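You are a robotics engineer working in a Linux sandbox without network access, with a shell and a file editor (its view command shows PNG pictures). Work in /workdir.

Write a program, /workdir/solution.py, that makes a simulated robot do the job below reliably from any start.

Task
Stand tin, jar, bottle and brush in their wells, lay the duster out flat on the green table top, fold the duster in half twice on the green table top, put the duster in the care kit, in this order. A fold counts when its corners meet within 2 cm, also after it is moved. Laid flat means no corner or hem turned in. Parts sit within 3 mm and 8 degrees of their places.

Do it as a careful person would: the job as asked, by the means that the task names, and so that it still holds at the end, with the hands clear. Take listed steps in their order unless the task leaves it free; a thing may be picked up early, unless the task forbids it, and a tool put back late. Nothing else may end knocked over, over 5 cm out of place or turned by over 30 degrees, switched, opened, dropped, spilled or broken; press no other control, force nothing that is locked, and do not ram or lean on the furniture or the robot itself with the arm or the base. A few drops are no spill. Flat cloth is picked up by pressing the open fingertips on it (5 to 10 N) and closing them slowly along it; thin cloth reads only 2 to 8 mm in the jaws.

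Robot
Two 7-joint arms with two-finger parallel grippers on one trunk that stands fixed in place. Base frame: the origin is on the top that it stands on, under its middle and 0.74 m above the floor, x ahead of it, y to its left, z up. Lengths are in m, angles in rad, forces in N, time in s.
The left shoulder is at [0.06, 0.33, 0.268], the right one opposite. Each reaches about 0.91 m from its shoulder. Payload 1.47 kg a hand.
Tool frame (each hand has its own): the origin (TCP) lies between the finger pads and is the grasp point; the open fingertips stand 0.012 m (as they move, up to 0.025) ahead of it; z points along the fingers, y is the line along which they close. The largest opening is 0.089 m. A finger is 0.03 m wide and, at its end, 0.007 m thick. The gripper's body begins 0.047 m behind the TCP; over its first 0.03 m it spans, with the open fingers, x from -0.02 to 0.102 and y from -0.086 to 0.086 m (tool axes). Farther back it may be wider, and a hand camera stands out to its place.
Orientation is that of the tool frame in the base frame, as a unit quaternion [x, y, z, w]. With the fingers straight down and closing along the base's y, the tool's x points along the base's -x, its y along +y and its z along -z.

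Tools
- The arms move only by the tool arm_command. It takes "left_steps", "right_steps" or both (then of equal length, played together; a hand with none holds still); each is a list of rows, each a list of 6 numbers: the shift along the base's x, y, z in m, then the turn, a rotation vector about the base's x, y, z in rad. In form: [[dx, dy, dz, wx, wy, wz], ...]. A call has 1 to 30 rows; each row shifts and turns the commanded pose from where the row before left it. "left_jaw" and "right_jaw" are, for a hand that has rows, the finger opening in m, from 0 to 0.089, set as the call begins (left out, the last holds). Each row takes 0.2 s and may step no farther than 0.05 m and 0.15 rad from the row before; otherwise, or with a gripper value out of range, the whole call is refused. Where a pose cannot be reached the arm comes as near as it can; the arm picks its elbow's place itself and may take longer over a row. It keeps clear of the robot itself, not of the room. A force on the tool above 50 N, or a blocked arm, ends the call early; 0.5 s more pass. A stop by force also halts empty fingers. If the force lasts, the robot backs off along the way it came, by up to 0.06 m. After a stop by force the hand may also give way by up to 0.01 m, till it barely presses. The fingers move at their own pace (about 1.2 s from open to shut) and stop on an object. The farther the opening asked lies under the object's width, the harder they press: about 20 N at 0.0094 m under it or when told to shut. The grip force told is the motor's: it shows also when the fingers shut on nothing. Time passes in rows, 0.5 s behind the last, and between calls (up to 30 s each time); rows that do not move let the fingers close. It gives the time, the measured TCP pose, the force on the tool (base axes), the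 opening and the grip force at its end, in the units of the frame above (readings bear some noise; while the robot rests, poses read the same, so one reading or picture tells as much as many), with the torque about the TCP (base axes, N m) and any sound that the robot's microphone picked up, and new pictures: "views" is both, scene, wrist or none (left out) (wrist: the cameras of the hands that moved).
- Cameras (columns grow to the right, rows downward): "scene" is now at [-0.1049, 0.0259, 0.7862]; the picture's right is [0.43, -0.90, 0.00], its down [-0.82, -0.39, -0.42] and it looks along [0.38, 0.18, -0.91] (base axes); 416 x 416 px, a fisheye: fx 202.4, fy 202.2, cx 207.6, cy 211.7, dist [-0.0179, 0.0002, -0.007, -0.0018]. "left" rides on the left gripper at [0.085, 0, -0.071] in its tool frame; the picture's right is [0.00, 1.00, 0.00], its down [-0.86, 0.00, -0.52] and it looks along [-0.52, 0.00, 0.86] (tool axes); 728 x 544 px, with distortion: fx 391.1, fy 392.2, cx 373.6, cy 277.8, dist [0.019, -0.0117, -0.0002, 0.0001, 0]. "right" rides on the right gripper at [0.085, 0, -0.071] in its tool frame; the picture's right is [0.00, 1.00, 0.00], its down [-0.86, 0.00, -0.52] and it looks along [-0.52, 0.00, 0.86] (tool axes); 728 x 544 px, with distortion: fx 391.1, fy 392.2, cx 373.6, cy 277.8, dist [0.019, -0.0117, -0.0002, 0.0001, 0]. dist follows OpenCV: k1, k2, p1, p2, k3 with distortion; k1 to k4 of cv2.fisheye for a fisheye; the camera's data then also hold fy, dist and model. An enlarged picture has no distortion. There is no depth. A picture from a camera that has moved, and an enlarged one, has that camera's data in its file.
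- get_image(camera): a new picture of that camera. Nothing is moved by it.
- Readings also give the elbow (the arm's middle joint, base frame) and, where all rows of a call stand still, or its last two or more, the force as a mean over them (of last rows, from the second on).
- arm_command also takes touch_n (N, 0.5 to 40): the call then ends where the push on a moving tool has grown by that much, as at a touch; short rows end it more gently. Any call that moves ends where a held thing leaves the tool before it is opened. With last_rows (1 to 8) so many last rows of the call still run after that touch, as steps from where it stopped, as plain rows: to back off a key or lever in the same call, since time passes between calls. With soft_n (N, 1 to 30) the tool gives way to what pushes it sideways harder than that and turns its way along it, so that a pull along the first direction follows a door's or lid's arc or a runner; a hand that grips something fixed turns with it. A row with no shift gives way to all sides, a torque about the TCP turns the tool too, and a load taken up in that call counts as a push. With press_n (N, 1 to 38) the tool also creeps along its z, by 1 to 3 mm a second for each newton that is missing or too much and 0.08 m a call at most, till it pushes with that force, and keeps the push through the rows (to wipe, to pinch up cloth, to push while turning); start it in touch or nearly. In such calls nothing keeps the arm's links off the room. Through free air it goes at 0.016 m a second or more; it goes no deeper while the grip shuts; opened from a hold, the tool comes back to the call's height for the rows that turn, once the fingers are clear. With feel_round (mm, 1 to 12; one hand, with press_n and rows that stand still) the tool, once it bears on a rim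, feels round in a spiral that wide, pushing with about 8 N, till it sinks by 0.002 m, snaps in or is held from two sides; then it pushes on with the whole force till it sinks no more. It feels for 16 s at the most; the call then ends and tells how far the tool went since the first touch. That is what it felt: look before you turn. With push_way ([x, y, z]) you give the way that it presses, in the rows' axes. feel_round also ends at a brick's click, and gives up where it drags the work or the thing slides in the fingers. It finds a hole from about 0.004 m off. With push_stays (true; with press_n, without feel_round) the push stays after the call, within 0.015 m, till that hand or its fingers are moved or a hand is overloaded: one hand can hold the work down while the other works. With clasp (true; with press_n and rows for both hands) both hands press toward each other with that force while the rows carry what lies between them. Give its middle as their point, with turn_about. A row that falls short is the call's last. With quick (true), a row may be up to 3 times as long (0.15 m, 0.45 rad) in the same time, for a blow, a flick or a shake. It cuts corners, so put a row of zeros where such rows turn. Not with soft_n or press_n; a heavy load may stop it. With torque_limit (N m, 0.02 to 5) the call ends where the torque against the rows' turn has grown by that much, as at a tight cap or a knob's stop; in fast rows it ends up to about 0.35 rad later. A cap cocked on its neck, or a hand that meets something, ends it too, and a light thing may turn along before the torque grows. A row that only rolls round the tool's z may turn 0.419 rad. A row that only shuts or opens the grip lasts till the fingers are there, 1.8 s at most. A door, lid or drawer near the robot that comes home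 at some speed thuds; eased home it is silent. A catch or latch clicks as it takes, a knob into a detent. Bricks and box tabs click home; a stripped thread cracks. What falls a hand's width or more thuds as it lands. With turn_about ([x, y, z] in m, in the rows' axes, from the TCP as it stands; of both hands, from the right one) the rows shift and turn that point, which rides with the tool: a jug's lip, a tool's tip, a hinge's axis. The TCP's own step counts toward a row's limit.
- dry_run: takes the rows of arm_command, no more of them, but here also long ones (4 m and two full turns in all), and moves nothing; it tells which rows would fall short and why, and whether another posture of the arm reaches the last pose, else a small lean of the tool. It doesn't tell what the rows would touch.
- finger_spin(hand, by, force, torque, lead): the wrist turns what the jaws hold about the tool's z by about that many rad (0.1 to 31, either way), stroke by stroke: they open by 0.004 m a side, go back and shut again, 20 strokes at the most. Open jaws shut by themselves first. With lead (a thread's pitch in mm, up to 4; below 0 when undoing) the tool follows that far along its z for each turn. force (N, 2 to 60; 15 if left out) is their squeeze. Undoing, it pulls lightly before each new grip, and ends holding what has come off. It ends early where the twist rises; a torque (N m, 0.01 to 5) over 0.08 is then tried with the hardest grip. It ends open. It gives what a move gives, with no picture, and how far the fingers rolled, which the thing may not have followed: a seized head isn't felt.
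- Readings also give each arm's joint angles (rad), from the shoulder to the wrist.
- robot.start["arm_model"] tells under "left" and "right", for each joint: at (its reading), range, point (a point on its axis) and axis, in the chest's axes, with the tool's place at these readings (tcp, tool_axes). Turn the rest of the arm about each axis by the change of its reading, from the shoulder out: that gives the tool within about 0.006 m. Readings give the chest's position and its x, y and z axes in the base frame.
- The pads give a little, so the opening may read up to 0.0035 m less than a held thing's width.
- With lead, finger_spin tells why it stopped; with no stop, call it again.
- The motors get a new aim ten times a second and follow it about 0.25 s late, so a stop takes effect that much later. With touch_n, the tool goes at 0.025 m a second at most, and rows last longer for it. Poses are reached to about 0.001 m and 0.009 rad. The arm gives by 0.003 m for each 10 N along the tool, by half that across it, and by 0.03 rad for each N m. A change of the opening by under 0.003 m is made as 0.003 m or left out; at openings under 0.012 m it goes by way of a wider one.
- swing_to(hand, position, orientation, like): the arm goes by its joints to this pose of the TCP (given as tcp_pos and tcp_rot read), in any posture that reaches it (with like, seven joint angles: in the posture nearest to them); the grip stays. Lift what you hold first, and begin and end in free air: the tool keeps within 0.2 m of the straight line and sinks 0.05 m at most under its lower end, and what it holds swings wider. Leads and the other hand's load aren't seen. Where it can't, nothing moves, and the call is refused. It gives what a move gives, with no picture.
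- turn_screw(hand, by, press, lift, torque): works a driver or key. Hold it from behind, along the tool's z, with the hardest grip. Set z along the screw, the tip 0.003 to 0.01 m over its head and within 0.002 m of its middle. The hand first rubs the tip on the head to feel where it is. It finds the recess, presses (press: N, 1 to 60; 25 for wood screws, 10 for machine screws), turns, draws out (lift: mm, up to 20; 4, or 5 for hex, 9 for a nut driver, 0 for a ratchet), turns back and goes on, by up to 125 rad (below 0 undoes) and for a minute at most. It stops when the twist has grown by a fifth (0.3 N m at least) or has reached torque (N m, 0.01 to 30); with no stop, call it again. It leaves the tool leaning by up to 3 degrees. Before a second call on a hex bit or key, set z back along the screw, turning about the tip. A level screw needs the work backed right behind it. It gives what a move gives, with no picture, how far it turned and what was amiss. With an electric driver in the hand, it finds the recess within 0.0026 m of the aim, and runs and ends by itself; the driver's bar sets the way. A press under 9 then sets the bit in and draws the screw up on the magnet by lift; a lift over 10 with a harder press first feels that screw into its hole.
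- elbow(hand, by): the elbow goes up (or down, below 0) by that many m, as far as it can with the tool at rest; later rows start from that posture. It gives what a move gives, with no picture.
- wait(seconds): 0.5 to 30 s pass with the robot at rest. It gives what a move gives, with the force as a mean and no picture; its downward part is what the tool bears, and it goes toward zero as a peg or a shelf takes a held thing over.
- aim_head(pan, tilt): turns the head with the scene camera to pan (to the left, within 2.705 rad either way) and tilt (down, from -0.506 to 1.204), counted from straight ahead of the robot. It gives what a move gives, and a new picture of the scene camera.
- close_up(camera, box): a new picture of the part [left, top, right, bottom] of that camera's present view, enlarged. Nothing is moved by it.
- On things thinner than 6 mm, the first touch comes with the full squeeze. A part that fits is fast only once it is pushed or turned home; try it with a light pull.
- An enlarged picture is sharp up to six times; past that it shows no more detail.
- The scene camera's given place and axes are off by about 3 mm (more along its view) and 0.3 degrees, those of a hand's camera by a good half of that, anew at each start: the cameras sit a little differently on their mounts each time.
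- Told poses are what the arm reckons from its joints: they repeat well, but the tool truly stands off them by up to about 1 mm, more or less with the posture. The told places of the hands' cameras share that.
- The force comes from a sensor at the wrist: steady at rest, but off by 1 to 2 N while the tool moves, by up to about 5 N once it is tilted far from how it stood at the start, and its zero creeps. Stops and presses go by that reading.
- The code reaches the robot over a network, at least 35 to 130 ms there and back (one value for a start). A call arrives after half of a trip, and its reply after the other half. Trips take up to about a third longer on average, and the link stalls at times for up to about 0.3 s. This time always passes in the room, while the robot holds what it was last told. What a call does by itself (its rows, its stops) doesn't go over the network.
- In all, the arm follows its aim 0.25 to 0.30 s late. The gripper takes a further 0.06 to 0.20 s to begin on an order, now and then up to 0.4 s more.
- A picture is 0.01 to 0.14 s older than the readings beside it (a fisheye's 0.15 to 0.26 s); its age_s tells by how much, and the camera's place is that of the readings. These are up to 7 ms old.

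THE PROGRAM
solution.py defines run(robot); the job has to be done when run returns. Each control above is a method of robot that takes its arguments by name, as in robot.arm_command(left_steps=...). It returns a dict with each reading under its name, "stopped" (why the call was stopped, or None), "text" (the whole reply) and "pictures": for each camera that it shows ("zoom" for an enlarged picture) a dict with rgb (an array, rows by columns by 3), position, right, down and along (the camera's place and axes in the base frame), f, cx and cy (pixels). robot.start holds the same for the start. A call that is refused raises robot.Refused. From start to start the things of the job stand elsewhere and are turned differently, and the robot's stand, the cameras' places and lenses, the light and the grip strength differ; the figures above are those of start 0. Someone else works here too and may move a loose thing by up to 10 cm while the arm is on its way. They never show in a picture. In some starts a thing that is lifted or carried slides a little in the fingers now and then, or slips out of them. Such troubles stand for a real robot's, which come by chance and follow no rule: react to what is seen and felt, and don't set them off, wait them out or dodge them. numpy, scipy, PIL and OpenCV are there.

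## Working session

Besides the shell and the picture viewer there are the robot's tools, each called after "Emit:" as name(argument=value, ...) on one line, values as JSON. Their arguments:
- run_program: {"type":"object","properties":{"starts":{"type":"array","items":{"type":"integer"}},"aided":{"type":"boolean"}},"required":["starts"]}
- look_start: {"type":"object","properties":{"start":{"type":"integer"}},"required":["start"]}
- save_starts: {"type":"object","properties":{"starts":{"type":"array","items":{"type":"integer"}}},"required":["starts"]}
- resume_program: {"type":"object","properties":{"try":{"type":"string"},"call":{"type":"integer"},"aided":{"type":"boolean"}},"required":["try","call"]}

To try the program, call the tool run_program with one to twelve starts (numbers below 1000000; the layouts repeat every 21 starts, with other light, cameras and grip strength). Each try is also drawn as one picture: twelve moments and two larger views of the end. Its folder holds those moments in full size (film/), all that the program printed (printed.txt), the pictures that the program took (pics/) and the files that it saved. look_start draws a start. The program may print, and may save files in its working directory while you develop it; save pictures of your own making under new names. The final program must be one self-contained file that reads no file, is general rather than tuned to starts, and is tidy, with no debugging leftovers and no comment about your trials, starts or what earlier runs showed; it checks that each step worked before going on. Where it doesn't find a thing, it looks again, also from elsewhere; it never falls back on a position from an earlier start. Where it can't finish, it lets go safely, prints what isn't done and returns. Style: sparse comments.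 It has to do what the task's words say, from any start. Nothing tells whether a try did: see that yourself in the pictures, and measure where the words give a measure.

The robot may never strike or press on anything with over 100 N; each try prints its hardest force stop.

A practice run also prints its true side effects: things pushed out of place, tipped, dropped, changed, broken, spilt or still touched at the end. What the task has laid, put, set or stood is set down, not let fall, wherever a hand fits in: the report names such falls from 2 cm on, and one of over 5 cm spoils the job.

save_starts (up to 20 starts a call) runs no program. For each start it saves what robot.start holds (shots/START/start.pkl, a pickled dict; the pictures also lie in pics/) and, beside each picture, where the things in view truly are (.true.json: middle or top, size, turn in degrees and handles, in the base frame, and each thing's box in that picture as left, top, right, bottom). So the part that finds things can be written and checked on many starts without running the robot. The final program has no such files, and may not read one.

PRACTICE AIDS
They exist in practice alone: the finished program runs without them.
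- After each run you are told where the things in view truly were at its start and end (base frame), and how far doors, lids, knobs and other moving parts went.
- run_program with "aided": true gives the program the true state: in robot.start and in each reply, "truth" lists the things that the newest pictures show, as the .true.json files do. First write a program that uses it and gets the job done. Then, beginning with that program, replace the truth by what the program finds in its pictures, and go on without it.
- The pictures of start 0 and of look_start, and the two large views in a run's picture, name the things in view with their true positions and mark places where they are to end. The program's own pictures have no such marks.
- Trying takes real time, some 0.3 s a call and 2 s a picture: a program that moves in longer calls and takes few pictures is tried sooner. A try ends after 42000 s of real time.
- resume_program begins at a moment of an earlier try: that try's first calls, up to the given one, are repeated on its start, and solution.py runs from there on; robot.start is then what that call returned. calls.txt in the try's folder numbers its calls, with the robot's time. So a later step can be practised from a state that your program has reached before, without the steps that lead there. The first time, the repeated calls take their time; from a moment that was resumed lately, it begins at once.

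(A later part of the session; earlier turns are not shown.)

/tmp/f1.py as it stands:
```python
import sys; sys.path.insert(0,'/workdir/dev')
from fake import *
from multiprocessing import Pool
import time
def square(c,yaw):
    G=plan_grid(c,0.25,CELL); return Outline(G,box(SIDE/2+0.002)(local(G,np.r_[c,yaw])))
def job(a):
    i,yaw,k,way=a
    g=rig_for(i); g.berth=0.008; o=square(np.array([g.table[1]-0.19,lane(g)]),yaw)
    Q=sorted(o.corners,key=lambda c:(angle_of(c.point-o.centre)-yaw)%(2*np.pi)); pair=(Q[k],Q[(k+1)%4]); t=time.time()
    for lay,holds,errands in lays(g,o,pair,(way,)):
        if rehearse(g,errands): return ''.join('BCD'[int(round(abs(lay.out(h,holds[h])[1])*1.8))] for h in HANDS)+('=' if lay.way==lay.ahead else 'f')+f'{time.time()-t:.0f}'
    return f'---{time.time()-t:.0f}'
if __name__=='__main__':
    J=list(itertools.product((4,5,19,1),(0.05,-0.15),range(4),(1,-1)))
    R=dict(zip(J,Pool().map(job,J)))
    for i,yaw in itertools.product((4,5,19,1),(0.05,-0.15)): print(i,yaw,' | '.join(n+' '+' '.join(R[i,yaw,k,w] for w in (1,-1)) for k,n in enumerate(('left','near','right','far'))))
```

```bash
cd /workdir && cat src/40_view.py src/50_lookout.py
```

```text
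# ---------------------------------------------------------------- pictures

TABLE_GREEN = np.float32([112, 140, 117])
# Bands of log(red / green), log(blue / green) and brightness, once the table has been given its true colour.
COLOURS = {
    "table": ((-0.40, -0.11), (-0.36, -0.03), (45, 230)),
    "cream": ((0.00, 0.18), (-0.42, -0.11), (50, 330)),
    "well": ((0.00, 0.40), (-0.70, -0.10), (15, 200)),
    "leather": ((0.18, 1.00), (-0.50, 0.00), (10, 150)),
    "label": ((-0.07, 0.09), (-0.17, 0.02), (150, 330)),
    "white": ((-0.11, 0.09), (-0.20, 0.08), (90, 330)),
    "black": ((-0.15, 0.15), (-0.20, 0.20), (-20, 145)),
    "yellow": ((-0.04, 0.24), (-1.60, -0.36), (105, 330)),
    "amber": ((0.35, 1.50), (-2.00, -0.40), (15, 125)),
    "band": ((-1.60, -0.30), (-0.70, -0.10), (15, 150)),
    "wood": ((0.095, 0.30), (-0.50, -0.18), (100, 330)),
    "tan": ((-0.04, 0.30), (-0.50, -0.07), (70, 330)),
    "orange": ((0.24, 1.20), (-2.50, -0.52), (30, 330)),
    "metal": ((-0.09, 0.12), (-0.10, 0.20), (55, 330)),
    "paper": ((-0.07, 0.18), (-0.34, -0.04), (110, 330)),
    "warm": ((0.08, 1.20), (-2.50, 0.00), (30, 330)),
}


def within(value, band, soft):
    return np.clip(np.minimum(value - band[0], band[1] - value) / soft + 0.5, 0, 1)


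class View:
    def __init__(self, picture, mount=np.zeros(6)):
        axes = Rotation.from_matrix(np.array([picture[k] for k in ("right", "down", "along")]).T).as_matrix()
        self.eye, self.axes = picture["position"] + axes @ mount[:3], axes @ turned(mount[3:])
        self.focal = np.array([picture["f"], picture.get("fy", picture["f"])])
        self.centre = np.array([picture["cx"], picture["cy"]])
        self.dist, self.fisheye = picture.get("dist", np.zeros(5)), picture.get("model") == "fisheye"
        rgb = picture["rgb"].astype(np.float32) + 1
        green = (rgb[..., 1] > 1.1 * rgb[..., 0]) & (rgb[..., 1] > 1.04 * rgb[..., 2]) & (rgb[..., 1] > 70) \
            & (rgb[..., 1] < 1.5 * rgb[..., 0])
        self.gain = TABLE_GREEN / np.median(rgb[green], 0) if green.mean() > 0.01 else np.ones(3, np.float32)
        self.rgb = rgb * self.gain
        self.grey, self.red = self.rgb.mean(2), 3 * (self.rgb[..., 0] - self.rgb[..., 1])
        r, g, b = cv2.split(cv2.GaussianBlur(self.rgb, (0, 0), 0.7))
        self.tones = np.log(r / g), np.log(b / g), (r + g + b) / 3
        self.maps, self.clear = {"any": np.ones_like(self.grey)}, np.ones_like(self.grey)

    def behind(self, spheres):
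        """The same view, with what these spheres hide left out."""
        view, turns = copy.copy(self), np.linspace(0, 2 * np.pi, 12, endpoint=False)[:, None]
        view.clear = self.clear.copy()
        for sphere in spheres:
            way = sphere[:3] - self.eye
            if norm(way) > 1.2 * sphere[3] and way @ self.axes[:, 2] > 0.3 * norm(way):
                a = unit(np.cross(way, self.axes[:, 0] + 0.01))
                rim = sphere[:3] + 1.1 * sphere[3] * (np.cos(turns) * a + np.sin(turns) * np.cross(unit(way), a))
                cv2.fillConvexPoly(view.clear, self.project(rim).clip(-3000, 3000).round().astype(np.int32), 0.0)
        return view

    def colour(self, name):
        if name not in self.maps:
            if name.startswith("not "):
                self.maps[name] = 1 - self.colour(name[4:])
            else:
                bands = zip(self.tones, COLOURS[name], (0.05, 0.07, 30))
                self.maps[name] = np.prod([within(*band) for band in bands], 0)
        return self.maps[name]

    def project(self, points):
        c, k = (np.asarray(points, float) - self.eye) @ self.axes, self.dist
        if self.fisheye:
            r = np.hypot(c[..., :1], c[..., 1:2]) + 1e-12
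            t = np.minimum(np.arctan2(r, c[..., 2:]), 1.6)
            n = c[..., :2] / r * t * np.polyval([k[3], k[2], k[1], k[0], 1], t * t)
        else:
            n = c[..., :2] / np.maximum(c[..., 2:], 1e-4)
            r2 = np.minimum((n * n).sum(-1, keepdims=True), 2.5)
            tangential = np.array([k[3], k[2]])
            n = n * (np.polyval([k[4], k[1], k[0], 1], r2) + 2 * (n @ tangential)[..., None]) + r2 * tangential
        return n * self.focal + self.centre

    def pixels(self, image, uv, outside=0.0):
        shape = uv.shape[:-1]
        flat = np.clip(uv.reshape(-1, 2), -9, 9999).astype(np.float32)
        padded = np.resize(flat, (len(flat) // 512 + 1, 512, 2))
        values = cv2.remap(image, padded, None, cv2.INTER_LINEAR, borderValue=outside)
        return values.reshape((-1,) + image.shape[2:])[:len(flat)].reshape(shape + image.shape[2:])

    def sample(self, name, points):
        """How far the points have this colour, and how far they are in sight."""
        uv = self.project(points)
        seen = self.pixels(self.clear, uv)
        return self.pixels(self.colour(name), uv) * seen, seen


class Edge:
    """A line on a thing, with the way to its brighter (or redder) side and the colours on either side."""

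    def __init__(self, points, toward, bright, dark, shown=True, red=False):
        keep = np.broadcast_to(shown, len(points))
        self.points, self.along = points[keep], unit(np.gradient(points, axis=0))[keep]
        self.toward = np.broadcast_to(toward, points.shape)[keep]
        self.bright, self.dark, self.red = bright, dark, red

    def seek(self, view, p, R, reach):
        """Model points in sight, their normals in the picture, where the edge lies and whether it was found."""
        world = self.points @ R.T + p
        uv = view.project(world)
        along = unit(view.project(world + 1e-4 * self.along @ R.T) - uv)
        normal = perp(along)
        normal *= np.sign(((view.project(world + 1e-4 * self.toward @ R.T) - uv) * normal).sum(1))[:, None]
        offsets = np.arange(-reach - 4, reach + 4.1, 0.5)
        across = uv[:, None] + offsets[:, None] * normal[:, None]
        clear = view.pixels(view.clear, across)[:, np.abs(offsets) <= 4].min(1) > 0.99
        profile = sum(view.pixels(view.red if self.red else view.grey, across + k * along[:, None]) for k in (-1.5, 0, 1.5)) / 3
        stroke = self.dark == "stroke"
        slope = ndimage.gaussian_filter1d(profile, 2.0, axis=1, order=1 + stroke, mode="nearest") * (1 + 3 * stroke)
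        probe = int(np.clip(0.004 * view.focal[0] / norm(world[0] - view.eye), 4, 6))
        score = np.sqrt(np.maximum(slope, 0)) * np.roll(view.pixels(view.colour(self.bright), across), -probe, 1)
        score *= np.roll(view.pixels(view.colour(self.bright if stroke else self.dark), across), probe, 1)
        score *= (slope >= np.roll(slope, 1, 1)) & (slope >= np.roll(slope, -1, 1)) & (np.abs(offsets) <= reach)
        best = (score * (1 - 0.4 * np.abs(offsets) / reach)).argmax(1).clip(1, len(offsets) - 2)
        rows = np.arange(len(uv))
        a, b, c = (slope[rows, best + k] for k in (-1, 0, 1))
        offset = offsets[best] + 0.25 * np.clip((a - c) / (a - 2 * b + c - 1e-9), -1, 1)
        found = (score[rows, best] > 0.6) & (b > 0.8)
        return [v[clear] for v in (self.points, normal, uv + offset[:, None] * normal, found)]


def fit_edges(view, model, p, R, spread, reaches=(14, 6, 3), axes=np.eye(3)):
    """Refine a pose by a model's edges. Gives the pose, the share of edge points in sight that agree, their count."""
    def pose(x):
        return p + axes @ x[:3], turned(axes @ x[3:]) @ R

    def misses(x):
        q, S = pose(x)
        return ((view.project(points[found] @ S.T + q) - targets[found]) * normals[found]).sum(1)

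    x, spread = np.zeros(6), np.asarray(spread, float)
    for reach in reaches:
        q, S = pose(x)
        parts = [edge.seek(view, q, S, reach) for edge in model((view.eye - q) @ S) if len(edge.points)]
        points, normals, targets, found = (np.concatenate(part) for part in zip(*parts))
        if found.sum() < 8:
            return p, R, 0.0, 0
        for _ in range(6):
            miss = misses(x)
            J = np.array([(misses(x + 1e-6 * e) - miss) / 1e-6 for e in np.eye(6)]).T
            weight = 1 / (miss ** 2 + (reach / 5) ** 2)
            x = x - np.linalg.solve(J.T * weight @ J + np.diag(spread ** -2), J.T * weight @ miss + x / spread ** 2)
    agree = int((np.abs(misses(x)) < 1.5).sum())
    return *pose(x), agree / len(found), agree


def plan_grid(centre, half, cell):
    steps = [np.arange(-round(h / cell), round(h / cell) + 1) * cell for h in np.broadcast_to(half, 2)]
    return np.stack(np.meshgrid(*steps, indexing="ij"), -1) + centre


def match(view, patches, size, yaws, grid, base=0.0, count=3):
    """The best places (score, x, y, yaw) for a pattern of patches, each given as (height, colour, outline test)."""
    cell = grid[1, 0, 0] - grid[0, 0, 0]
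    offsets, score = plan_grid(0.0, size, cell), np.ones((len(yaws),) + grid.shape[:2], np.float32)
    for z, colour, covers in patches:
        hits, seen = view.sample(colour, at(grid, base + z))
        for k, yaw in enumerate(yaws):
            kernel = covers(local(offsets, np.array([0, 0, yaw]))).astype(np.float32)
            hit, shown = (cv2.filter2D(m, -1, kernel / kernel.sum(), borderType=cv2.BORDER_CONSTANT) for m in (hits, seen))
            score[k] *= np.maximum(hit, 0) / np.maximum(shown, 0.6)
    best, places = score.max(0), []
    for _ in range(count):
        i = np.unravel_index(best.argmax(), best.shape)
        places.append((float(best[i]), np.r_[grid[i], yaws[score[:, i[0], i[1]].argmax()]]))
        best[np.linalg.norm(grid - grid[i], axis=-1) < 0.025] = 0
    return places


# ---------------------------------------------------------------- finding things

PARKED = {"left": ([0.36, 0.24, 0.33], down(0.0, 0.35)), "right": ([0.33, -0.385, 0.33], down(0.0, 0.35))}
OUTLOOKS = [("right", [0.33, -0.2, 0.42], down(0.0, 0.05)), ("right", [0.37, -0.2, 0.36], down(0.0, 0.55)),
            ("right", [0.27, -0.06, 0.33], down(0.6, 0.1)), ("right", [0.3, -0.36, 0.3], down(-0.2, -0.1)),
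            ("left", [0.36, 0.2, 0.38], down(0.0, 0.1)), ("right", [0.45, -0.2, 0.3], down(1.2, 0.3)),
            ("right", [0.4, -0.25, 0.3], down(-1.2, 0.3))]


class Lookout(Rig):
    def __init__(self, robot):
        super().__init__(robot)
        self.poses, self.filled, self.mounts = {}, set(), {}
        self.cloth, self.green = np.zeros((0, 2)), False
        self.chance = np.random.default_rng(0)

    def view(self, reply, camera):
        view = View(reply["pictures"][camera], self.mounts.get(camera, np.zeros(6)))
        return view.behind(np.vstack([self.body(hand) for hand in HANDS] + [TRUNK]))

    def look(self, camera):
        return self.view(self.call("get_image", camera=camera), camera)

    def extend_table(self, view):
        grid = plan_grid([0.3, 0.0], 0.8, 0.005)
        self.green = self.green | ndimage.binary_opening(view.sample("table", at(grid, 0.0))[0] > 0.7, iterations=3)
        labels = ndimage.label(ndimage.binary_dilation(self.green, iterations=10))[0] * self.green
        points = grid[self.green & (labels == np.bincount(labels[self.green], minlength=1).argmax())]
        if len(points) > 4000:
            self.table = np.percentile(points, [0.3, 99.7], axis=0).T.ravel()

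    def find_edge(self, view):
        """Note where the green ends in a view from above, along the lines that nothing lies on."""
        xs = self.table[1] + np.arange(-0.04, 0.03, 0.0005)
        points = at(np.stack(np.meshgrid(xs, np.arange(-0.15, 0.45, 0.004)), -1), 0.0)
        (green, seen), cloth = view.sample("table", points), view.sample("orange", points)[0]
        free = (seen.min(1) > 0.99) & (cloth.max(1) < 0.5) & (green[:, :20].min(1) > 0.5) & (green[:, -10:].max(1) < 0.5)
        if free.sum() > 20 and view.eye[0] < self.table[1] - 0.03:
            self.edges.append(np.median(xs[(green[free] > 0.5).sum(1)]))

    def find_table(self):
        self.extend_table(self.view(self.state, "scene"))
        for pan in (0.0, 0.7, -0.7):
            if self.table is None:
                self.extend_table(self.view(self.call("aim_head", pan=pan, tilt=1.15), "scene"))
        if self.table is None:
            raise GiveUp("the green table top is not in sight")

    def table_grid(self, cell):
        x0, x1, y0, y1 = self.table
        return plan_grid([(x0 + x1) / 2, (y0 + y1) / 2], [(x1 - x0) / 2 + 0.02, (y1 - y0) / 2 + 0.02], cell)

    def park(self, hand):
        return self.arrived(hand, *PARKED[hand], 0.02) or self.travel(hand, *PARKED[hand])

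    def outlook(self, hand, p, R):
        parked = self.park(other(hand))
        if not self.travel(hand, p, R) or not parked:
            self.park(other(hand))
            self.travel(hand, p, R)
        return self.look(hand)

    def fit_kit(self, view):
        """The kit's pose as this view has it, or None; the known pose follows."""
        view = view.behind([s for spheres in self.things.values() for s in spheres])

        def guesses():
            if self.kit is not None:
                yield self.kit
            for _, place in match(view, KIT_PATCHES, 0.19, np.arange(90) * np.pi / 45, self.table_grid(0.004)):
                yield place

        best = None, None, 0.0, 0
        for guess in guesses():
            fit = fit_edges(view, lambda eye: kit_edges(eye, self.filled), *upright(guess, guess[2]),
                            [0.01, 0.01, 0.005, 0.005, 0.005, 0.1], (16, 16, 8, 4, 3))
            if fit[2] > best[2] and (fit[2] > 0.6 and fit[3] > 45 or fit[2] > 0.5 and fit[3] > 120):
                best = fit
            if best[2] > 0.8:
                break
        p, R = best[:2]
        if p is None:
            return None
        self.kit = np.r_[p[:2], angle_of(R[:, 0])]
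        for item in (item for item in ITEMS if item.name in self.filled):
            self.note(item, upright(placed(item.well, self.kit), self.kit[2], WELL_FLOOR))
        return p, R

    def calibrate(self, hand, spot):
        """Find how the hand's camera sits on its mount, from views of the kit with the wrist turned."""
        corners, sightings = at(INSERT / 2 + 0.1 * heading(np.arange(4) * np.pi / 2).T, INSERT_TOP), []
        for turn in (0.0, 1.4, -1.4):
            if self.travel(hand, at(spot, 0.19), down(self.arms[hand].bearing(spot) + turn)):
                view = self.look(hand)
                kit = self.fit_kit(view)
                if kit:
                    sightings.append((view, (corners @ kit[1].T + kit[0] - view.eye) @ view.axes))

        def misses(x):
            seen = [view.eye + (x[:3] + c @ turned(x[3:6]).T) @ view.axes.T for view, c in sightings]
            return np.r_[(np.array(seen) - placed(corners, x[6:])).ravel() / 0.0004, x[:6] / 0.003]

        if sightings:
            fit = least_squares(misses, np.r_[np.zeros(6), self.kit])
            print('mount', (fit.x[:6] * 1000).round(1), len(sightings), np.abs(fit.fun[:-6]).max())
            if np.abs(fit.fun[:-6]).max() < 7:
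                self.mounts[hand], self.kit = fit.x[:6], fit.x[6:]

    def note(self, item, pose):
        self.poses[item.name], self.things[item.name] = pose, item.spheres(*pose)

    def forget(self, item):
        self.poses.pop(item.name, None)
        self.things.pop(item.name, None)

    def find(self, view, item, grid):
        """Where the item stands upright in this view, on the table or in the kit; None if it is not seen."""
        best, pose = 0.0, None
        known = self.poses.get(item.name)
        places = match(view, item.patches, 0.06, item.yaws, grid, count=4)
        for score, place in places + ([(0.5, np.r_[known[0][:2], angle_of(known[1][:, 0])])] if known else []):
            if score < 0.2 or place[0] < 0.0:
                continue
            base = 0.0
            if self.kit is not None and box(KIT_HALF)(local(place[:2], self.kit)):
                base = WELL_FLOOR if box(INSERT_HALF, INSERT)(local(place[:2], self.kit)) else TRAY_FLOOR
            ray = at(place, item.height) - view.eye
            guess = upright(place[:2] + ray[:2] * base / ray[2], place[2], base)
            p, R, share, count = fit_edges(view, item.edges, *guess, [0.005, 0.005, 0.003, 0.005, 0.005, 0.1], (10, 5, 3))
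            if share > 0.6 and count >= 24 and share + 0.3 * score > best:
                best, pose = share + 0.3 * score, upright(p, angle_of(R[:, 0]), base)
        return pose

    def survey(self, wanted):
        """Look over the table till the kit and the wanted items are found."""
        missing = {item.name for item in wanted} | {"kit"}
        for number, outlook in enumerate(OUTLOOKS):
            view = self.outlook(*outlook)
            self.extend_table(view)
            if "kit" in missing and self.fit_kit(view):
                missing.remove("kit")
            for item in ITEMS:
                if item.name not in self.filled and (number == 0 or item.name in missing):
                    pose = self.find(view, item, self.table_grid(0.002))
                    if pose:
                        self.note(item, pose)
                        missing.discard(item.name)
            if number == 0:
                grid = self.table_grid(0.01)
                orange = view.sample("orange", at(grid, 0.015))[0] > 0.5
                self.cloth = grid[orange & ndimage.binary_dilation(ndimage.binary_erosion(orange, iterations=2), iterations=6)]
            if not missing:
                break
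        return missing
```

```bash
cd /workdir && cat dev/stats_body.py dev/watch.py dev/build.py dev/harness.py dev/c1.py dev/f1.py dev/sub.py; ls dev; ls -d */ ; ls runs 2>/dev/null | tail -30
```

```text
import traceback
LIMIT=5000
_run=run
def run(robot):
    robot=Spy(robot); t0=time.time(); G=globals(); R={}
    def truth(g,label):
        try: rep(g,label)
        except Exception: print(label); note(label)
    f0=is_folded
    def folded(o,size,play):
        g=R['g']; label='strip' if size[1]>0.2 else 'tray' if box(TRAY_HALF,TRAY)(local(o.centre,g.kit)) else 'packet'; ok=f0(o,size,play)
        print('CHECK',label,'n=',robot.n,'excess',((o.size()-size)*1000).round(),'fill',round(o.area/np.prod(size),2),ok,round(time.time()-t0))
        LOG[-1].update(stage=label,size=size); truth(g,label+'+-'[not ok]); return ok
    G['is_folded']=folded
    l0=flatten
    def flat(rig,*a,**k):
        R['g']=rig; robot.tag='cloth'; print('flatten n=',robot.n,round(time.time()-t0))
        if time.time()-t0>LIMIT-600: raise GiveUp('time')
        o=l0(rig,*a,**k); LOG[-1]['stage']='flat'; save(); print('FLAT n=',robot.n,round(time.time()-t0)); return o
    G['flatten']=flat
    a0=lay_anew
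    def anew(rig,*a):
        if time.time()-t0>LIMIT: raise GiveUp('time')
        return a0(rig,*a)
    G['lay_anew']=anew
    def tell(name):
        f=G[name]
        def told(*a,**k):
            print(name,'n=',robot.n); note(name[:4]); return f(*a,**k)
        G[name]=told
    for name in ('wipe_hem','bend_back','square_up','fold','pack','fetch','check_wells','mend'): tell(name)
    s0=seated
    def sat(rig,item,view):
        ok=s0(rig,item,view); print('seated',item.name,ok); return ok
    G['seated']=sat
    try: _run(robot); print('END',round(time.time()-t0))
    except Exception: print('CRASH',traceback.format_exc()[-900:].replace('\n',' '))
# wraps the cloth steps to log what they saw and chose
import pickle, os
harness.quiet(globals())
LOG=[]
def _truth(rig):
    try: return rig.robot.thing('duster')
    except Exception: return None
def _wrap():
    G=globals(); o0=G['overlook']
    def overlook(rig,*a,**k):
        o=o0(rig,*a,**k); t=_truth(rig); cam=[c for c in rig.state['pictures']][0]
        LOG.append(dict(kit=rig.kit,table=rig.table,mask=np.packbits(o.mask),grid=(o.grid[0,0],o.mask.shape),pic=f'rec/{rig.robot.n:03d}_{cam}.png',n=rig.robot.n,rim=o.rim,area=o.area,corners=[(c.point,c.inward,c.quality) for c in o.corners],truth=t,marks=[],note=''))
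        print(f'look n={rig.robot.n} area {o.area/SIDE**2:.3f} sides',(sides_of(o.quad())*1000).round().astype(int),t and t['lies_open'],((o.shortfalls()*1000).round(),(o.widths().min(1)*1000).round(),(o.widths().max(1)*1000).round()) if o.area>0.9*SIDE**2 else ''); save(); return o
    G['overlook']=overlook
    p0=G['pinch']
    def pinch(rig,slides,force,*a,**k):
        if LOG: LOG[-1]['marks']+=[(h,tips(rig,h)[:2]) for h in slides]
        r=p0(rig,slides,force,*a,**k); print('pinched n=',rig.robot.n,[rig.opening(h) for h in slides]); note(' '.join(f'{h[0]}{rig.opening(h)*1000:.1f}'+'w'*(rig.state[h+'_finger_force']<12) for h in slides)); return r
    G['pinch']=pinch
    d0=G['spread']
    def spread(rig,*a):
        ok=d0(rig,*a)
        if not ok: note('x')
        return ok
    G['spread']=spread
    t0=G['tighten']
    def tighten(rig,*a):
        s=t0(rig,*a); note(f's{s*1000:.0f}'); return s
    G['tighten']=tighten
_p=print
def print(*a):
    _p(*a)
    if a[0]=='lay': note(('F' if a[1]>0 else 'N')+('=' if a[1]==a[2] else 'f')+a[4])
    elif a[0]=='span': note('W'*bool(a[2])+'!'*(min(v[0] for v in a[3])<0.0004))
    elif isinstance(a[0],Retry): note('['+str(a[0])[4:16]+']')
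def note(s):
    if LOG: LOG[-1]['note']+=' '+s; save()
def save(): pickle.dump(LOG,open('log.pkl','wb'))
_wrap()
def start(robot):
    robot=harness.Spy(robot); g=Lookout(robot); return robot,g
def resumed(robot):
    """A rig for a resumed try, with the items in their wells."""
    import json
    robot,g=start(robot); robot.tag='cloth'; i=int(os.getcwd().split('start')[-1])%21
    f=pickle.load(open(f'/workdir/shots/{i}/start.pkl','rb')); st=g.state; g.state=f; g.find_table(); g.state=st
    T=json.load(open(f'/workdir/shots/{i}/pics/000_scene.true.json')); T=T if isinstance(T,list) else T.get('things',T)
    k=[t for t in T if t['name']=='care kit' and 'centre' in t][0]; g.kit=np.r_[k['centre'][:2],np.radians(k['yaw'])]
    for it in ITEMS: g.filled.add(it.name); g.note(it,upright(placed(it.well,g.kit),g.kit[2],WELL_FLOOR))
    return robot,g
def snap(g,*cams):
    keep=g.state.get('pictures')
    for c in cams: g.call('get_image',camera=c)
    g.state['pictures']=keep
def zoom(g,pt,half=45):
    v=g.look('scene'); u=v.project(np.array(pt)); g.call('close_up',camera='scene',box=[int(u[0]-half),int(u[1]-half),int(u[0]+half),int(u[1]+half)])
def corners(robot): return np.array(robot.thing('duster')['own_corners'])
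def true_pair(o,robot,which):
    C=corners(robot)[:,:2]; k=np.argsort(C[:,0]); k=k[:2] if which=='near' else k[2:] if which=='far' else which
    return [min(o.corners,key=lambda c:norm(c.point-C[i])) for i in k]
def meet(robot):
    C=corners(robot); d=cdist(C,C)*1000
    pairs=min(([d[0,1],d[2,3]],[d[0,3],d[1,2]]),key=max)
    return f'pairs {np.round(pairs).astype(int).tolist()} all {d.max():.0f} top {robot.thing("duster")["top_z"]}'
def check(g,label,h=0.36):
    o=measure(g,h); r=cv2.minAreaRect(o.rim.astype(np.float32))[1]; m=meet(g.robot)
    print(label,'n=',g.robot.n,m,'box',np.round(np.array(r)*1000)); note(m[6:].split(' top')[0].replace(' ','')); return o
def stage(g,label,hands):
    snap(g,'scene'); p=np.mean([tips(g,h) for h in hands],0)
    print(label,np.round(p*1000).astype(int).tolist(),str(np.round((corners(g.robot)-at(p,0))*1000).astype(int).tolist()).replace(' ',''),(sides_of(corners(g.robot))*1000).round(),[round(float(g.aims[h][1][2,0]),2) for h in hands])
def stepwise():
    def hang_and_lay(rig,errands,outline,way,force,reach):
        if not errands or not get_ready(rig,errands): return False
        stage(rig,'over',HANDS); take_up(rig,errands,force,tries=2); stage(rig,'pinch',HANDS); S=stops_of(errands)
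        play(rig,*S[3:-5],step=0.02); stage(rig,'hang',HANDS)
        play(rig,*S[-5:-1],step=0.02)
        rig.cloth=np.mean([tips(rig,h)[:2] for h in HANDS],0)[None]-0.055*way; tip_over(rig,way,reach); return True
    globals()['hang_and_lay']=hang_and_lay
def rel(g,label,pic=False,half=40):
    p=np.mean([tips(g,h) for h in HANDS],0)
    if pic: zoom(g,p*[1,1,0.5]+[-0.02,0,0],half)
    else: snap(g,'scene')
    print(label,np.round(p*1000).astype(int).tolist(),str(np.round((corners(g.robot)-at(p,0))*1000).astype(int).tolist()).replace(' ',''))
def both(g,d,step=0.02,**k):
    play(g,{h:(g.aims[h][0]+d,g.aims[h][1]) for h in HANDS},step=step,**k)
def wzoom(g,hand,pt,half=0.03):
    v=g.look(hand); u=v.project(np.array(pt)); h=half*v.focal[0]/norm(pt-v.eye)
    g.call('close_up',camera=hand,box=[int(max(0,u[0]-h)),int(max(0,u[1]-h)),int(min(727,u[0]+h)),int(min(543,u[1]+h))])
def cs(g,label):
    snap(g,'scene'); C=corners(g.robot); print(label,str(np.round(C*1000).astype(int).tolist()).replace(' ',''),(sides_of(C)*1000).round())
def pair_stops(g,way,path):
    """rigid pair from where it is: (centre xy, z, roll)"""
    mid=np.mean([tips(g,h) for h in HANDS],0); base=g.__dict__.setdefault('base',None) or {h:(g.aims[h][0]-mid,g.aims[h][1]) for h in HANDS}; g.base=base
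    S=[]
    for xy,z,roll in path:
        T=turned(at(roll*perp(way),0.0)); S.append({h:(at(np.array(xy),z)+T@base[h][0],T@base[h][1]) for h in HANDS})
    return S
def withdraw(g,jaw=0.02):
    g.glide({h:[(g.aims[h][0]-d*g.aims[h][1][:,2]+z*UP,g.aims[h][1]) for d,z in ((0,0),(0,0),(0.01,0),(0.02,0),(0.035,0),(0.06,0.01),(0.08,0.03))] for h in HANDS},{h:jaw for h in HANDS})
def wipe_in(g,y,roll=0.55,top=0.17):
    X=g.table[1]; way=np.array([-1.,0]); g.base=None
    S=pair_stops(g,way,[((X+0.015,y),top,roll),((X+0.01,y),0.06,roll),((X-0.05,y),0.03,roll),((X-0.17,y),0.016,roll),((X-0.19,y),0.012,roll)])
    play(g,*S[:2],step=0.02); rel(g,'beyond'); play(g,*S[2:],step=0.02); rel(g,'landed'); withdraw(g); g.cloth=np.array([[X-0.13,y]])
def mm(v): return str(np.round(np.array(v)*1000).astype(int).tolist()).replace(' ','')
def rep(g,label,way=None):
    C=corners(g.robot); D3=cdist(C,C)*1000; D2=cdist(C[:,:2],C[:,:2])*1000
    if D2.max()>150:
        pr=min(([(0,1),(2,3)],[(0,3),(1,2)]),key=lambda p:max(D2[a] for a in p)); s=' '.join(f'{a}{b}:{D2[a,b]:.0f}/{D3[a,b]:.0f}{mm(C[a]-C[b])}' for a,b in pr)
    else: s=f'{D2.max():.0f}/{D3.max():.0f} {mm(C-C.mean(0)*[1,1,0])}'
    print(label,s,'top',g.robot.thing('duster')['top_z']); note(label+' '+s.split(' [')[0][:30]); return C
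def seen(g,label,h=0.33):
    o=measure(g,h); rep(g,label+mm(o.size())); return o
"""build.py [body.py]: writes a self-contained solution.py; with a body, wrapped in the logging of dev/."""
import sys,re; sys.path.insert(0,'/workdir/dev')
import harness
s=harness.source()
if len(sys.argv)>1:
    h=open('/workdir/dev/harness.py').read(); w=open('/workdir/dev/watch.py').read()
    spy=h[h.index('class Spy'):h.index('def rec(')]+h[h.index('def quiet'):]
    spy=re.sub(r"        if 'arm_model' not in s.start:\n.*\n","",spy)
    w=w[:w.index('def start(')].replace('harness.','')+w[w.index('def corners('):w.index('def true_pair')]+w[w.index('def mm('):]
    s+='\n\nimport os, pickle, time\nnp.set_printoptions(precision=4, suppress=True, linewidth=170)\n'+spy+w+open(sys.argv[1]).read()
open('/workdir/solution.py','w').write(s); compile(s,'solution.py','exec')
"""Loads the program from src/ and wraps the robot to log and record."""
import glob, pickle, time, sys, os
import numpy as np, cv2
np.set_printoptions(precision=4, suppress=True, linewidth=170)
def source():
    return ''.join(open(f).read() for f in sorted(glob.glob('/workdir/src/*.py')))
def load(ns):
    src=source()
    path=os.path.abspath('prog.py') if '/runs/' in os.getcwd() else '/tmp/prog.py'
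    open(path,'w').write(src)
    exec(compile(src,path,'exec'),ns)
class Spy:
    def __init__(s,robot,loud=False):
        s.loud=loud; s.robot=robot; s.Refused=robot.Refused; s.start=dict(robot.start); s.n=0; s.t0=time.time(); s.tag=''; s.truth=s.start.get('truth'); s.last=s.start; s.k=0
        if 'arm_model' not in s.start:
            s.start['arm_model']=pickle.load(open('/workdir/shots/0/start.pkl','rb'))['arm_model']
        os.makedirs('rec',exist_ok=True)
    def __getattr__(s,name):
        def f(**kw):
            try: r=getattr(s.robot,name)(**kw)
            except s.Refused as e:
                open('trace.txt','a').write(f'   REFUSED {name} {str(e)[:300]}\n'); raise
            s.n+=1; s.last={**s.last,**r}
            if r.get('truth'): s.truth=r['truth']
            extra=[l for l in r['text'].split('\n') if not l.startswith(('clock','left_','right_','chest','head','hardest','stops so','left joints','right joints'))]
            hs=[h for h in('left','right') if h+'_steps' in kw or kw.get('hand')==h]
            opts={k:(round(v,4) if isinstance(v,float) else v) for k,v in kw.items() if k not in('left_steps','right_steps','like','position','orientation','hand','box')}
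            msg=f"[{s.n} t={r.get('clock')} {time.time()-s.t0:.0f}s] {name} {opts}"
            for h in hs:
                if h+'_tcp_pos' in r: msg+=f" {h[0].upper()} n={len(kw.get(h+'_steps',[]))} p={r[h+'_tcp_pos']} F={r[h+'_contact_force']} o={r[h+'_opening']}/{r[h+'_finger_force']}"
            if extra and name not in('get_image','close_up'): msg+='\n      > '+' | '.join(extra).replace("the force on the tool changed by as much as was asked; the commanded pose now lies on the row's line, as far along as the tool got","touch")[:400]
            for c,p in r.get('pictures',{}).items():
                s.k+=1; fn=f'rec/{s.n:03d}_{c}'
                cv2.imwrite(fn+'.png',p['rgb'][...,::-1])
                pickle.dump(({k:v for k,v in p.items() if k!='rgb'},{k:v for k,v in s.last.items() if k not in('pictures','text','arm_model')},s.tag),open(fn+'.pkl','wb'))
                for t in r.get('truth',[]):
                    if t['name']=='duster' and s.tag.startswith('cloth'): msg+=f"\n      cloth {t['own_corners']} open {t['lies_open']} top {t['top_z']} "+str({k:v for k,v in t.items() if k not in('own_corners','lies_open','top_z','name','corners','centre','box')})
            (print(msg,flush=True) if s.loud else 0); open('trace.txt','a').write(msg+'\n'+''.join(f"      q{h[0]} {r.get(h+'_joint angles')}\n" for h in hs))
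            return r
        return f
    def thing(s,name):
        return next(t for t in s.truth if name in t['name'])
def rec(fn):
    p,st,tag=pickle.load(open(fn[:-4]+'.pkl','rb')); p['rgb']=np.ascontiguousarray(cv2.imread(fn[:-4]+'.png')[...,::-1]); return p,st,tag
def quiet(ns):
    def p(*a): open('trace.txt','a').write('## '+' '.join(str(x) for x in a)+'\n')
    ns['print']=p
import sys; sys.path.insert(0,'/workdir/dev')
import harness,traceback,time; harness.load(globals()); exec(open('/workdir/dev/watch.py').read())
def st(g,label,*cams):
    snap(g,*(cams or ('scene',))); print(label,'n',g.robot.n,mm(corners(g.robot)),'tips',mm([tips(g,h) for h in HANDS]),mm([g.opening(h)*10 for h in HANDS]))
_t=Scoop.take
def _take(s):
    ok=_t(s); st(s.rig,f'took {s.hand} tilt {s.tilt} edge {s.rig.edge:.4f} {ok}'); return ok
Scoop.take=_take
_s=slip_out
def slip_out(g,hands):
    st(g,'down'); _s(g,hands); st(g,'off')
_c=convey
def convey(g,*stops,step=0.03):
    if len(stops[0])==2: return _c(g,*stops,step=step)
    for k in range(0,len(stops),2): _c(g,*stops[k:k+2],step=step); st(g,f'pack{k}','scene')
def run(robot):
    robot,g=resumed(robot); g.berth=0.008; g.cloth=np.array([[0.45,0.12]])
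    g.mounts={'left':np.array([1.1,-0.2,-5,-0.4,-1.2,-0.8])/1000,'right':np.array([0.6,-0.8,0.9,2,0,-0.1])/1000}
    try:
        overlook(g); o=overlook(g); side=np.median(o.widths()); print('side',side,g.edges,mm(o.frame()),mm(corners(robot)))
        persist(g,Piece(g,o,0.0),fold,side,True); o=seen(g,'F1',0.39)
        persist(g,Piece(g,o,-np.pi/2),fold,side,False); o=seen(g,'F2',0.32)
        persist(g,Piece(g,o,-np.pi/2),pack,side); o=seen(g,'tray',0.32); print(mm(local(corners(robot),g.kit)-TRAY),g.edges)
    except Exception: print('CRASH',traceback.format_exc()[-900:].replace('\n',' '))
import sys,glob,pickle,numpy as np
mm=lambda v:str(np.round(np.array(v)*1000).astype(int).tolist()).replace(' ','')
for d in sorted(glob.glob(f'/workdir/runs/{sys.argv[1]}_*')):
    L=pickle.load(open(d+'/log.pkl','rb')); i0=int(d.split('start')[-1]); edge=0.5485 if i0%21 in (1,8,17,19) else 0.5985
    for i,e in enumerate(L):
        if e.get('stage')=='strip':
            A=np.array(L[i-1]['truth']['own_corners']); B=np.array(e['truth']['own_corners']); s=''
            j=max(k for k in range(i) if L[k].get('stage')=='flat'); F=np.array(L[j]['truth']['own_corners'])
            for sg in (1,-1):
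                f=np.argmax(A[:,0]+sg*A[:,1]); n=np.argmax(-A[:,0]+sg*A[:,1])
                s+=f" | far{f} z0 {F[f,2]*1000:.0f} jut {(A[f,0]-edge)*1000:.0f} z {A[f,2]*1000:.0f} nominal {(A[n,0]+0.289-edge)*1000:.0f} near z {A[n,2]*1000:.0f} moved {mm(B[n]-A[n])} top-bot {mm(B[f]-B[n])}"
            print(i0,e['n'],s,[x['note'].split()[0] for x in L[max(j-2,0):j] if x['note']])
def sub(f,a,b):
    f=f if f.startswith('/') else '/workdir/'+f
    s=open(f).read(); assert s.count(a)==1,(f,a,s.count(a)); open(f,'w').write(s.replace(a,b))
def between(f,a,b,new):
    f='/workdir/'+f; s=open(f).read(); i=s.index(a); k=s.index(b,i) if b else len(s); open(f,'w').write(s[:i]+new+s[k:])
__pycache__
back.py
body.py
build.py
bundle.py
c1.py
c2.py
c3.py
colours.py
cshow.py
ctx.sh
drift.py
edgecol.py
exp.py
f1.py
fake.py
feas.py
find1.py
fit1.py
fl1.py
fl2.py
flatfit.py
fold.py
full.py
geo.py
harness.py
j1.py
k10.py
k4.py
k5.py
k6.py
k7.py
k8.py
k9.py
kin.py
kitmeas.py
l.sh
lay.py
lib.py
lshow.py
mirror.py
mont.py
nf.py
nf2.py
notes.sh
old
old_flatten.txt
old_fold.txt
old_hands.txt
old_sling.txt
oshow.py
pin.py
seat1.py
smoke.py
stats.py
stats_body.py
stg.py
sub.py
sum.py
t1.py
tip.py
tp1.py
tr.sh
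u1.py
watch.py
wp.py
ws.py
y1.py
y2.py
y3.py
zs.py
zz.py
dev/
pics/
runs/
shots/
src/
start0/
viz/
118_start130
119_start130
120_start130
121_start130
122_start129
123_start0
123_start1
123_start10
123_start11
123_start2
123_start3
123_start4
123_start5
123_start7
123_start8
123_start9
124_start148
124_start149
124_start152
124_start153
124_start154
124_start156
124_start161
124_start162
124_start163
124_start165
124_start166
124_start167
125_start167
126_start149
```

```bash
cd /workdir && python dev/f1.py 124; grep '^##' runs/125_start167/trace.txt | cut -c1-260; grep '^##' runs/126_start149/trace.txt | cut -c1-260; ls runs/126_start149/rec
```

```text
148 511  | far2 z0 17 jut 27 z -6 nominal 24 near z 1 moved [-5,-3,0] top-bot [13,15,0] | far3 z0 3 jut 18 z -18 nominal 24 near z 1 moved [0,-5,0] top-bot [-1,38,18] ['x', 'wipe']
149 339  | far2 z0 10 jut 25 z -1 nominal 19 near z 1 moved [-13,-3,0] top-bot [7,12,0] | far3 z0 1 jut 15 z -11 nominal 21 near z 2 moved [11,-5,0] top-bot [-4,21,4] ['squa', 'N=22']
152 490  | far2 z0 5 jut 24 z -3 nominal 19 near z 1 moved [-11,0,0] top-bot [13,5,14] | far3 z0 1 jut 18 z -11 nominal 24 near z 15 moved [-1,-2,0] top-bot [1,-2,0] ['wipe', 'wipe']
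153 1051  | far2 z0 1 jut 10 z -26 nominal 30 near z 1 moved [-28,4,0] top-bot [20,-1,18] | far1 z0 3 jut 18 z -14 nominal 23 near z 14 moved [-3,-4,-4] top-bot [0,15,2] ['wipe', 'wipe']
154 546  | far0 z0 4 jut 23 z -14 nominal 31 near z 1 moved [-8,2,0] top-bot [3,3,12] | far1 z0 1 jut 3 z -18 nominal 28 near z 9 moved [-6,1,-3] top-bot [16,10,6] ['wipe', 'wipe']
154 825  | far2 z0 2 jut 21 z -23 nominal 29 near z 14 moved [-14,3,-1] top-bot [6,4,1] | far1 z0 11 jut 11 z 9 nominal 25 near z 1 moved [-4,-4,0] top-bot [20,10,6] ['wipe', 'wipe']
156 619  | far2 z0 0 jut 7 z -24 nominal 33 near z 4 moved [-13,-3,-1] top-bot [14,-6,11] | far3 z0 8 jut 12 z -15 nominal 28 near z 12 moved [-3,-4,-2] top-bot [21,12,11] ['N=22', 'wipe']
156 823  | far0 z0 2 jut 21 z -10 nominal 20 near z 1 moved [-3,4,0] top-bot [4,-5,9] | far3 z0 1 jut 13 z -8 nominal 26 near z 17 moved [-8,-1,-1] top-bot [17,0,-9] ['wipe', 'bend']
161 541  | far3 z0 1 jut 21 z -6 nominal 21 near z 4 moved [-3,1,-1] top-bot [5,4,7] | far0 z0 5 jut 23 z -9 nominal 21 near z 2 moved [-3,-2,0] top-bot [2,-1,2] ['squa', 'N=-6']
162 477  | far1 z0 8 jut 14 z -19 nominal 32 near z 1 moved [4,2,0] top-bot [18,-15,10] | far0 z0 6 jut 18 z -24 nominal 34 near z 9 moved [-8,-2,0] top-bot [3,0,0] ['N=4', 'wipe']
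162 910  | far1 z0 1 jut 20 z -19 nominal 30 near z 1 moved [2,5,0] top-bot [10,-14,10] | far2 z0 6 jut 20 z -21 nominal 28 near z 1 moved [-10,0,0] top-bot [9,7,4] ['N=16', 'wipe']
163 597  | far3 z0 1 jut 17 z -13 nominal 29 near z 7 moved [0,4,0] top-bot [-1,-16,2] | far2 z0 14 jut 24 z -7 nominal 23 near z 1 moved [-13,5,0] top-bot [11,-1,3] ['wipe', 'wipe']
165 646  | far0 z0 1 jut 17 z -24 nominal 35 near z 10 moved [-6,-1,-2] top-bot [-14,-7,5] | far3 z0 11 jut 21 z 7 nominal 23 near z 5 moved [-2,-2,-3] top-bot [5,1,3] ['wipe', 'wipe']
167 296  | far0 z0 1 jut 20 z -22 nominal 24 near z 1 moved [-2,0,0] top-bot [2,3,0] | far1 z0 1 jut 14 z -12 nominal 19 near z 2 moved [-7,-1,-1] top-bot [8,4,7] ['N=-32', 'wipe']
167 672  | far3 z0 15 jut 20 z -15 nominal 28 near z 6 moved [-8,3,-3] top-bot [4,-14,0] | far2 z0 1 jut 12 z -26 nominal 29 near z 2 moved [-16,-1,-1] top-bot [22,5,18] ['wipe', 'wipe']
167 865  | far2 z0 9 jut 20 z -22 nominal 35 near z 18 moved [-17,3,-7] top-bot [5,2,-3] | far3 z0 1 jut 4 z -14 nominal 22 near z 3 moved [-11,-2,1] top-bot [28,11,8] ['wipe', 'wipe']grep: runs/125_start167/trace.txt: No such file or directory
grep: runs/126_start149/trace.txt: No such file or directory
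ls: cannot access 'runs/126_start149/rec': No such file or directory
```

```bash
cd /workdir && cat dev/smoke.py dev/k7.py dev/stg.py dev/sum.py dev/wp.py dev/mont.py
```

```text
import sys; sys.path.insert(0,'/workdir/dev')
import harness,pickle,glob,time,os,collections,numpy as np
src=open('/workdir/dev/fake.py').read().replace('from fit1 import *','')
harness.load(globals()); exec(src)
def outline_of(e):
    if 'mask' in e:
        o,shape=e['grid']; G=np.stack(np.meshgrid(*[np.arange(n)*CELL for n in shape],indexing='ij'),-1)+o
        return Outline(G,np.unpackbits(e['mask'])[:shape[0]*shape[1]].reshape(shape).astype(bool))
    G=plan_grid(e['rim'].mean(0),0.3,CELL); m=np.zeros(G.shape[:2],np.uint8)
    cv2.fillPoly(m,[((e['rim']-G[0,0])/CELL).round().astype(np.int32)[:,::-1]],1); return Outline(G,m>0)
def square(c,yaw,half=SIDE/2+0.002):
    G=plan_grid(c,0.25,CELL); return Outline(G,box(half)(local(G,np.r_[c,yaw])))
class Kin2(Kin):
    def out(s):
        r=super().out()
        for h in HANDS: r.update({h+'_opening':max(s.o[h],0.0015),h+'_finger_force':20,h+'_contact_force':[0,0,0]})
        return r
def kin2(i):
    g0=rig_for(i); g=Lookout(Kin2(i)); g.table,g.kit,g.things=g0.table,g0.kit,g0.things; g.berth=0.008; g.look=lambda cam:None; return g
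def logs(pat): return [(int(d.split('start')[-1])%21,e) for d in sorted(glob.glob('/workdir/runs/'+pat)) if glob.glob(d+'/log.pkl') for e in pickle.load(open(d+'/log.pkl','rb'))]
def terms(g,hand,q,opening,partner):
    arm=g.arms[hand]; upper,lower,tool=arm.spheres(q,opening); moving=np.vstack([upper[5:],lower,tool]); things=list(g.things.values())
    T=dict(wall=g.table[3]-0.005-(moving[:,1]+moving[:,3]).max(),trunk=gap(moving,TRUNK)-0.015,utrunk=gap(upper[5:],TRUNK)-0.032,partner=gap(moving,partner)-0.01,
      tool_arm=gap(tool,partner[:ARM_BEADS])-0.035,arm_tool=gap(moving[:-len(tool)],partner[ARM_BEADS:])-0.035,self=gap(np.vstack([lower[3:],tool]),upper[:9])-0.01,
      slack=(arm.slack(q)-0.04)/10,far=g.table[1]+0.18-(tool[:,0]+tool[:,3]).max(),things=gap(tool,np.vstack(things))-0.004 if things else 1,
      ground=(tool[:,2]-tool[:,3]*0.9-g.ground(tool)).min()+0.002,low=(lower[:,2]-lower[:,3]-g.ground(lower)).min()-0.025)
    k=min(T,key=T.get); return k,round(float(T[k]),3)
def why(g,stops,q=None,opening=0.01,start=None):
    q=dict(q or {h:g.joints(h) for h in HANDS}); paths=together(start or {h:g.aims[h] for h in stops[0]},*stops); worst=(1,)
    for n,poses in enumerate(zip(*paths.values())):
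        for h,pose in zip(paths,poses):
            q[h]=g.arms[h].advance(q[h],*pose)
            if q[h] is None: return ('unreachable',h,n,pose[0].round(3),worst)
        for h in paths:
            k,v=terms(g,h,q[h],opening,g.body(other(h),q[other(h)],opening)); worst=min(worst,(v,k,h,n,tuple(paths[h][n][0].round(3).tolist()),q[h].round(1).tolist() if k=='slack' else ''))
    return worst
def hem(o,n): return sorted(o.corners,key=lambda c:-c.point@np.array(n))[:2]
def why1(g,e):
    out=[]; arm=g.arms[e.hand]
    for q in g.postures(e.hand,*e.poses[0],e.jaw,NOBODY):
        sw=arm.swivel(q); res='ok'
        for k in range(1,len(e.poses)):
            for pose in line(e.poses[k-1],e.poses[k]):
                q=arm.advance(q,*pose)
                if q is None: res=f'unreach@{k}'; break
                n,v=terms(g,e.hand,q,e.jaw if k<3 else 0.01,NOBODY)
                if v<0: res=f'{n}@{k}'+(str(np.argmin(np.minimum(q-arm.limits[:,0],arm.limits[:,1]-q))) if n=='slack' else ''); break
                if e.hand=='left' and not(abs(q[1])>0.25 and q[3]<2.84+0.4*np.clip(abs(q[1])-0.3,0,0.3)): res=f'q@{k}{q[[0,1,3]].round(1)}'; break
            if res!='ok': break
        out.append(f'{sw:.1f}:{res}')
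    return ' '.join(out[:3])
def rect(c,yaw,half):
    G=plan_grid(c,0.25,CELL); return Outline(G,box(half)(local(G,np.r_[c,yaw])))
if __name__=='__main__':
    L=iter([e for i,e in logs('049_start4')][:8]+[logs('058_start4')[1][1]])
    def overlook(rig,*a):
        o=outline_of(next(L)); print('look',round(o.area/SIDE**2,2),(o.shortfalls()*1000).round()); return o
    t=time.time()
    try: flatten(kin2(4))
    except StopIteration: print('end')
    print(time.time()-t)
exec(open('/workdir/dev/smoke.py').read().split("if __name__")[0])
side=0.289
def check_unmoved(*a): pass
def press(*a,**k): pass
for i in map(int,sys.argv[1:]):
    t=time.time(); g=kin2(i); g.edges=[0.5485 if i in (1,8,17,19) else 0.5985]; half=[0,0]
    _slide=globals().setdefault('slide0',slide)
    def slide(rig,A,B):
        global cur
        ok=_slide(rig,A,B); c=placed(local(cur[:2],A),B); cur=np.r_[c,cur[2]+(B[2]-A[2])*0.965]; return ok
    def overlook(rig,*a):
        view_from_above(rig,np.clip(cur[:2],[0.3,-0.32],[0.5,0.25]),a[0]); return rect(cur[:2],cur[2],np.array(half))
    try:
        cur=np.array([0.4,lane(g),0.05]); half=[side/2,side/2]; fold(g,Piece(g,overlook(g,0.4),0.0),side,True); print(i,'F1',end=' ')
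        cur=np.r_[g.cloth[0],0]; half=[side/4,side/2]; fold(g,Piece(g,overlook(g,0.4),-np.pi/2),side,False); print('F2',end=' ')
        cur=np.r_[g.cloth[0],0]; half=[side/4,side/4]; pack(g,Piece(g,overlook(g,0.32),-np.pi/2),side); print('packed',end=' ')
    except Retry as e: print(i,e,end=' ')
    print(''.join(g.robot.log).count('m'),''.join(g.robot.log).count('S'),round(time.time()-t),flush=True)
"""stg.py cols px run stage[+k]...: logged looks of these stages"""
import sys; sys.path.insert(0,'/workdir/dev')
from lshow import *
ims=[]
for d in sorted(glob.glob('/workdir/runs/'+sys.argv[3]+'*')):
    L=pickle.load(open(d+'/log.pkl','rb'))
    for i,e in enumerate(L):
        for a in sys.argv[4:]:
            name,k=(a.split(':')+['0'])[:2]
            if e.get('stage')==name and i+int(k)<len(L): ims.append(cell(d,L[i+int(k)],int(sys.argv[2])))
sheet(ims,int(sys.argv[1]))
import sys,glob,pickle,numpy as np,re
SIDE=0.289
for d in sorted(glob.glob(f'/workdir/runs/{sys.argv[1]}_start*'),key=lambda d:int(d.split('start')[-1])):
    try: L=pickle.load(open(d+'/log.pkl','rb'))
    except Exception: L=[]
    T=open(d+'/trace.txt').read()
    s=' '.join(f"{e['area']/SIDE**2*100:.0f}"+(e['note'].replace('  ',' ') if len(sys.argv)>2 else ''.join(re.findall(r' ([NF])=',e['note'])))+('*' if e.get('stage')=='flat' else '') for e in L)
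    print(d.split('start')[-1],s,'|',' '.join(re.findall(r'## ((?:GIVEUP|CRASH|Stopped|END).{0,60})',T)),set(re.findall(r'(\w+ \w+ leant on something, up to \d+)',T)) or '')
"""wp.py cols px run first: wrist pictures in order"""
import sys,glob; sys.path.insert(0,'/workdir/dev')
from lshow import *
px=int(sys.argv[2]); fs=sorted(glob.glob(f'/workdir/runs/{sys.argv[3]}*/rec/*.png')); a=sys.argv[4:]
num=lambda f:int(f.split('/')[-1][:3])
fs=[f for f in fs if (num(f)>=int(a[0]) if len(a)==1 else str(num(f)) in a)]
ims=[]
for f in fs:
    im=cv2.resize(cv2.imread(f),(px,px*3//4),interpolation=cv2.INTER_AREA); cv2.putText(im,f.split('/')[-1][:5],(2,12),0,0.4,(255,255,255),1); ims.append(im)
sheet(ims,int(sys.argv[1]))
import sys,cv2,numpy as np,glob
out=sys.argv[1]; cols=int(sys.argv[2]); w=int(sys.argv[3]); fs=sys.argv[4:]
h=int(w*544/728); ims=[]
for f in fs:
    im=cv2.imread(f); s=min(w/im.shape[1],h/im.shape[0]); im=cv2.resize(im,None,fx=s,fy=s,interpolation=cv2.INTER_AREA if s<1 else cv2.INTER_CUBIC)
    c=np.zeros((h,w,3),np.uint8); c[:im.shape[0],:im.shape[1]]=im[:h,:w]
    cv2.putText(c,'/'.join(f.split('/')[-2:])[-28:-4],(3,14),0,0.45,(255,255,0),1); ims.append(c)
while len(ims)%cols: ims.append(np.zeros_like(ims[0]))
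cv2.imwrite(out,np.vstack([np.hstack(ims[i:i+cols]) for i in range(0,len(ims),cols)]))
```

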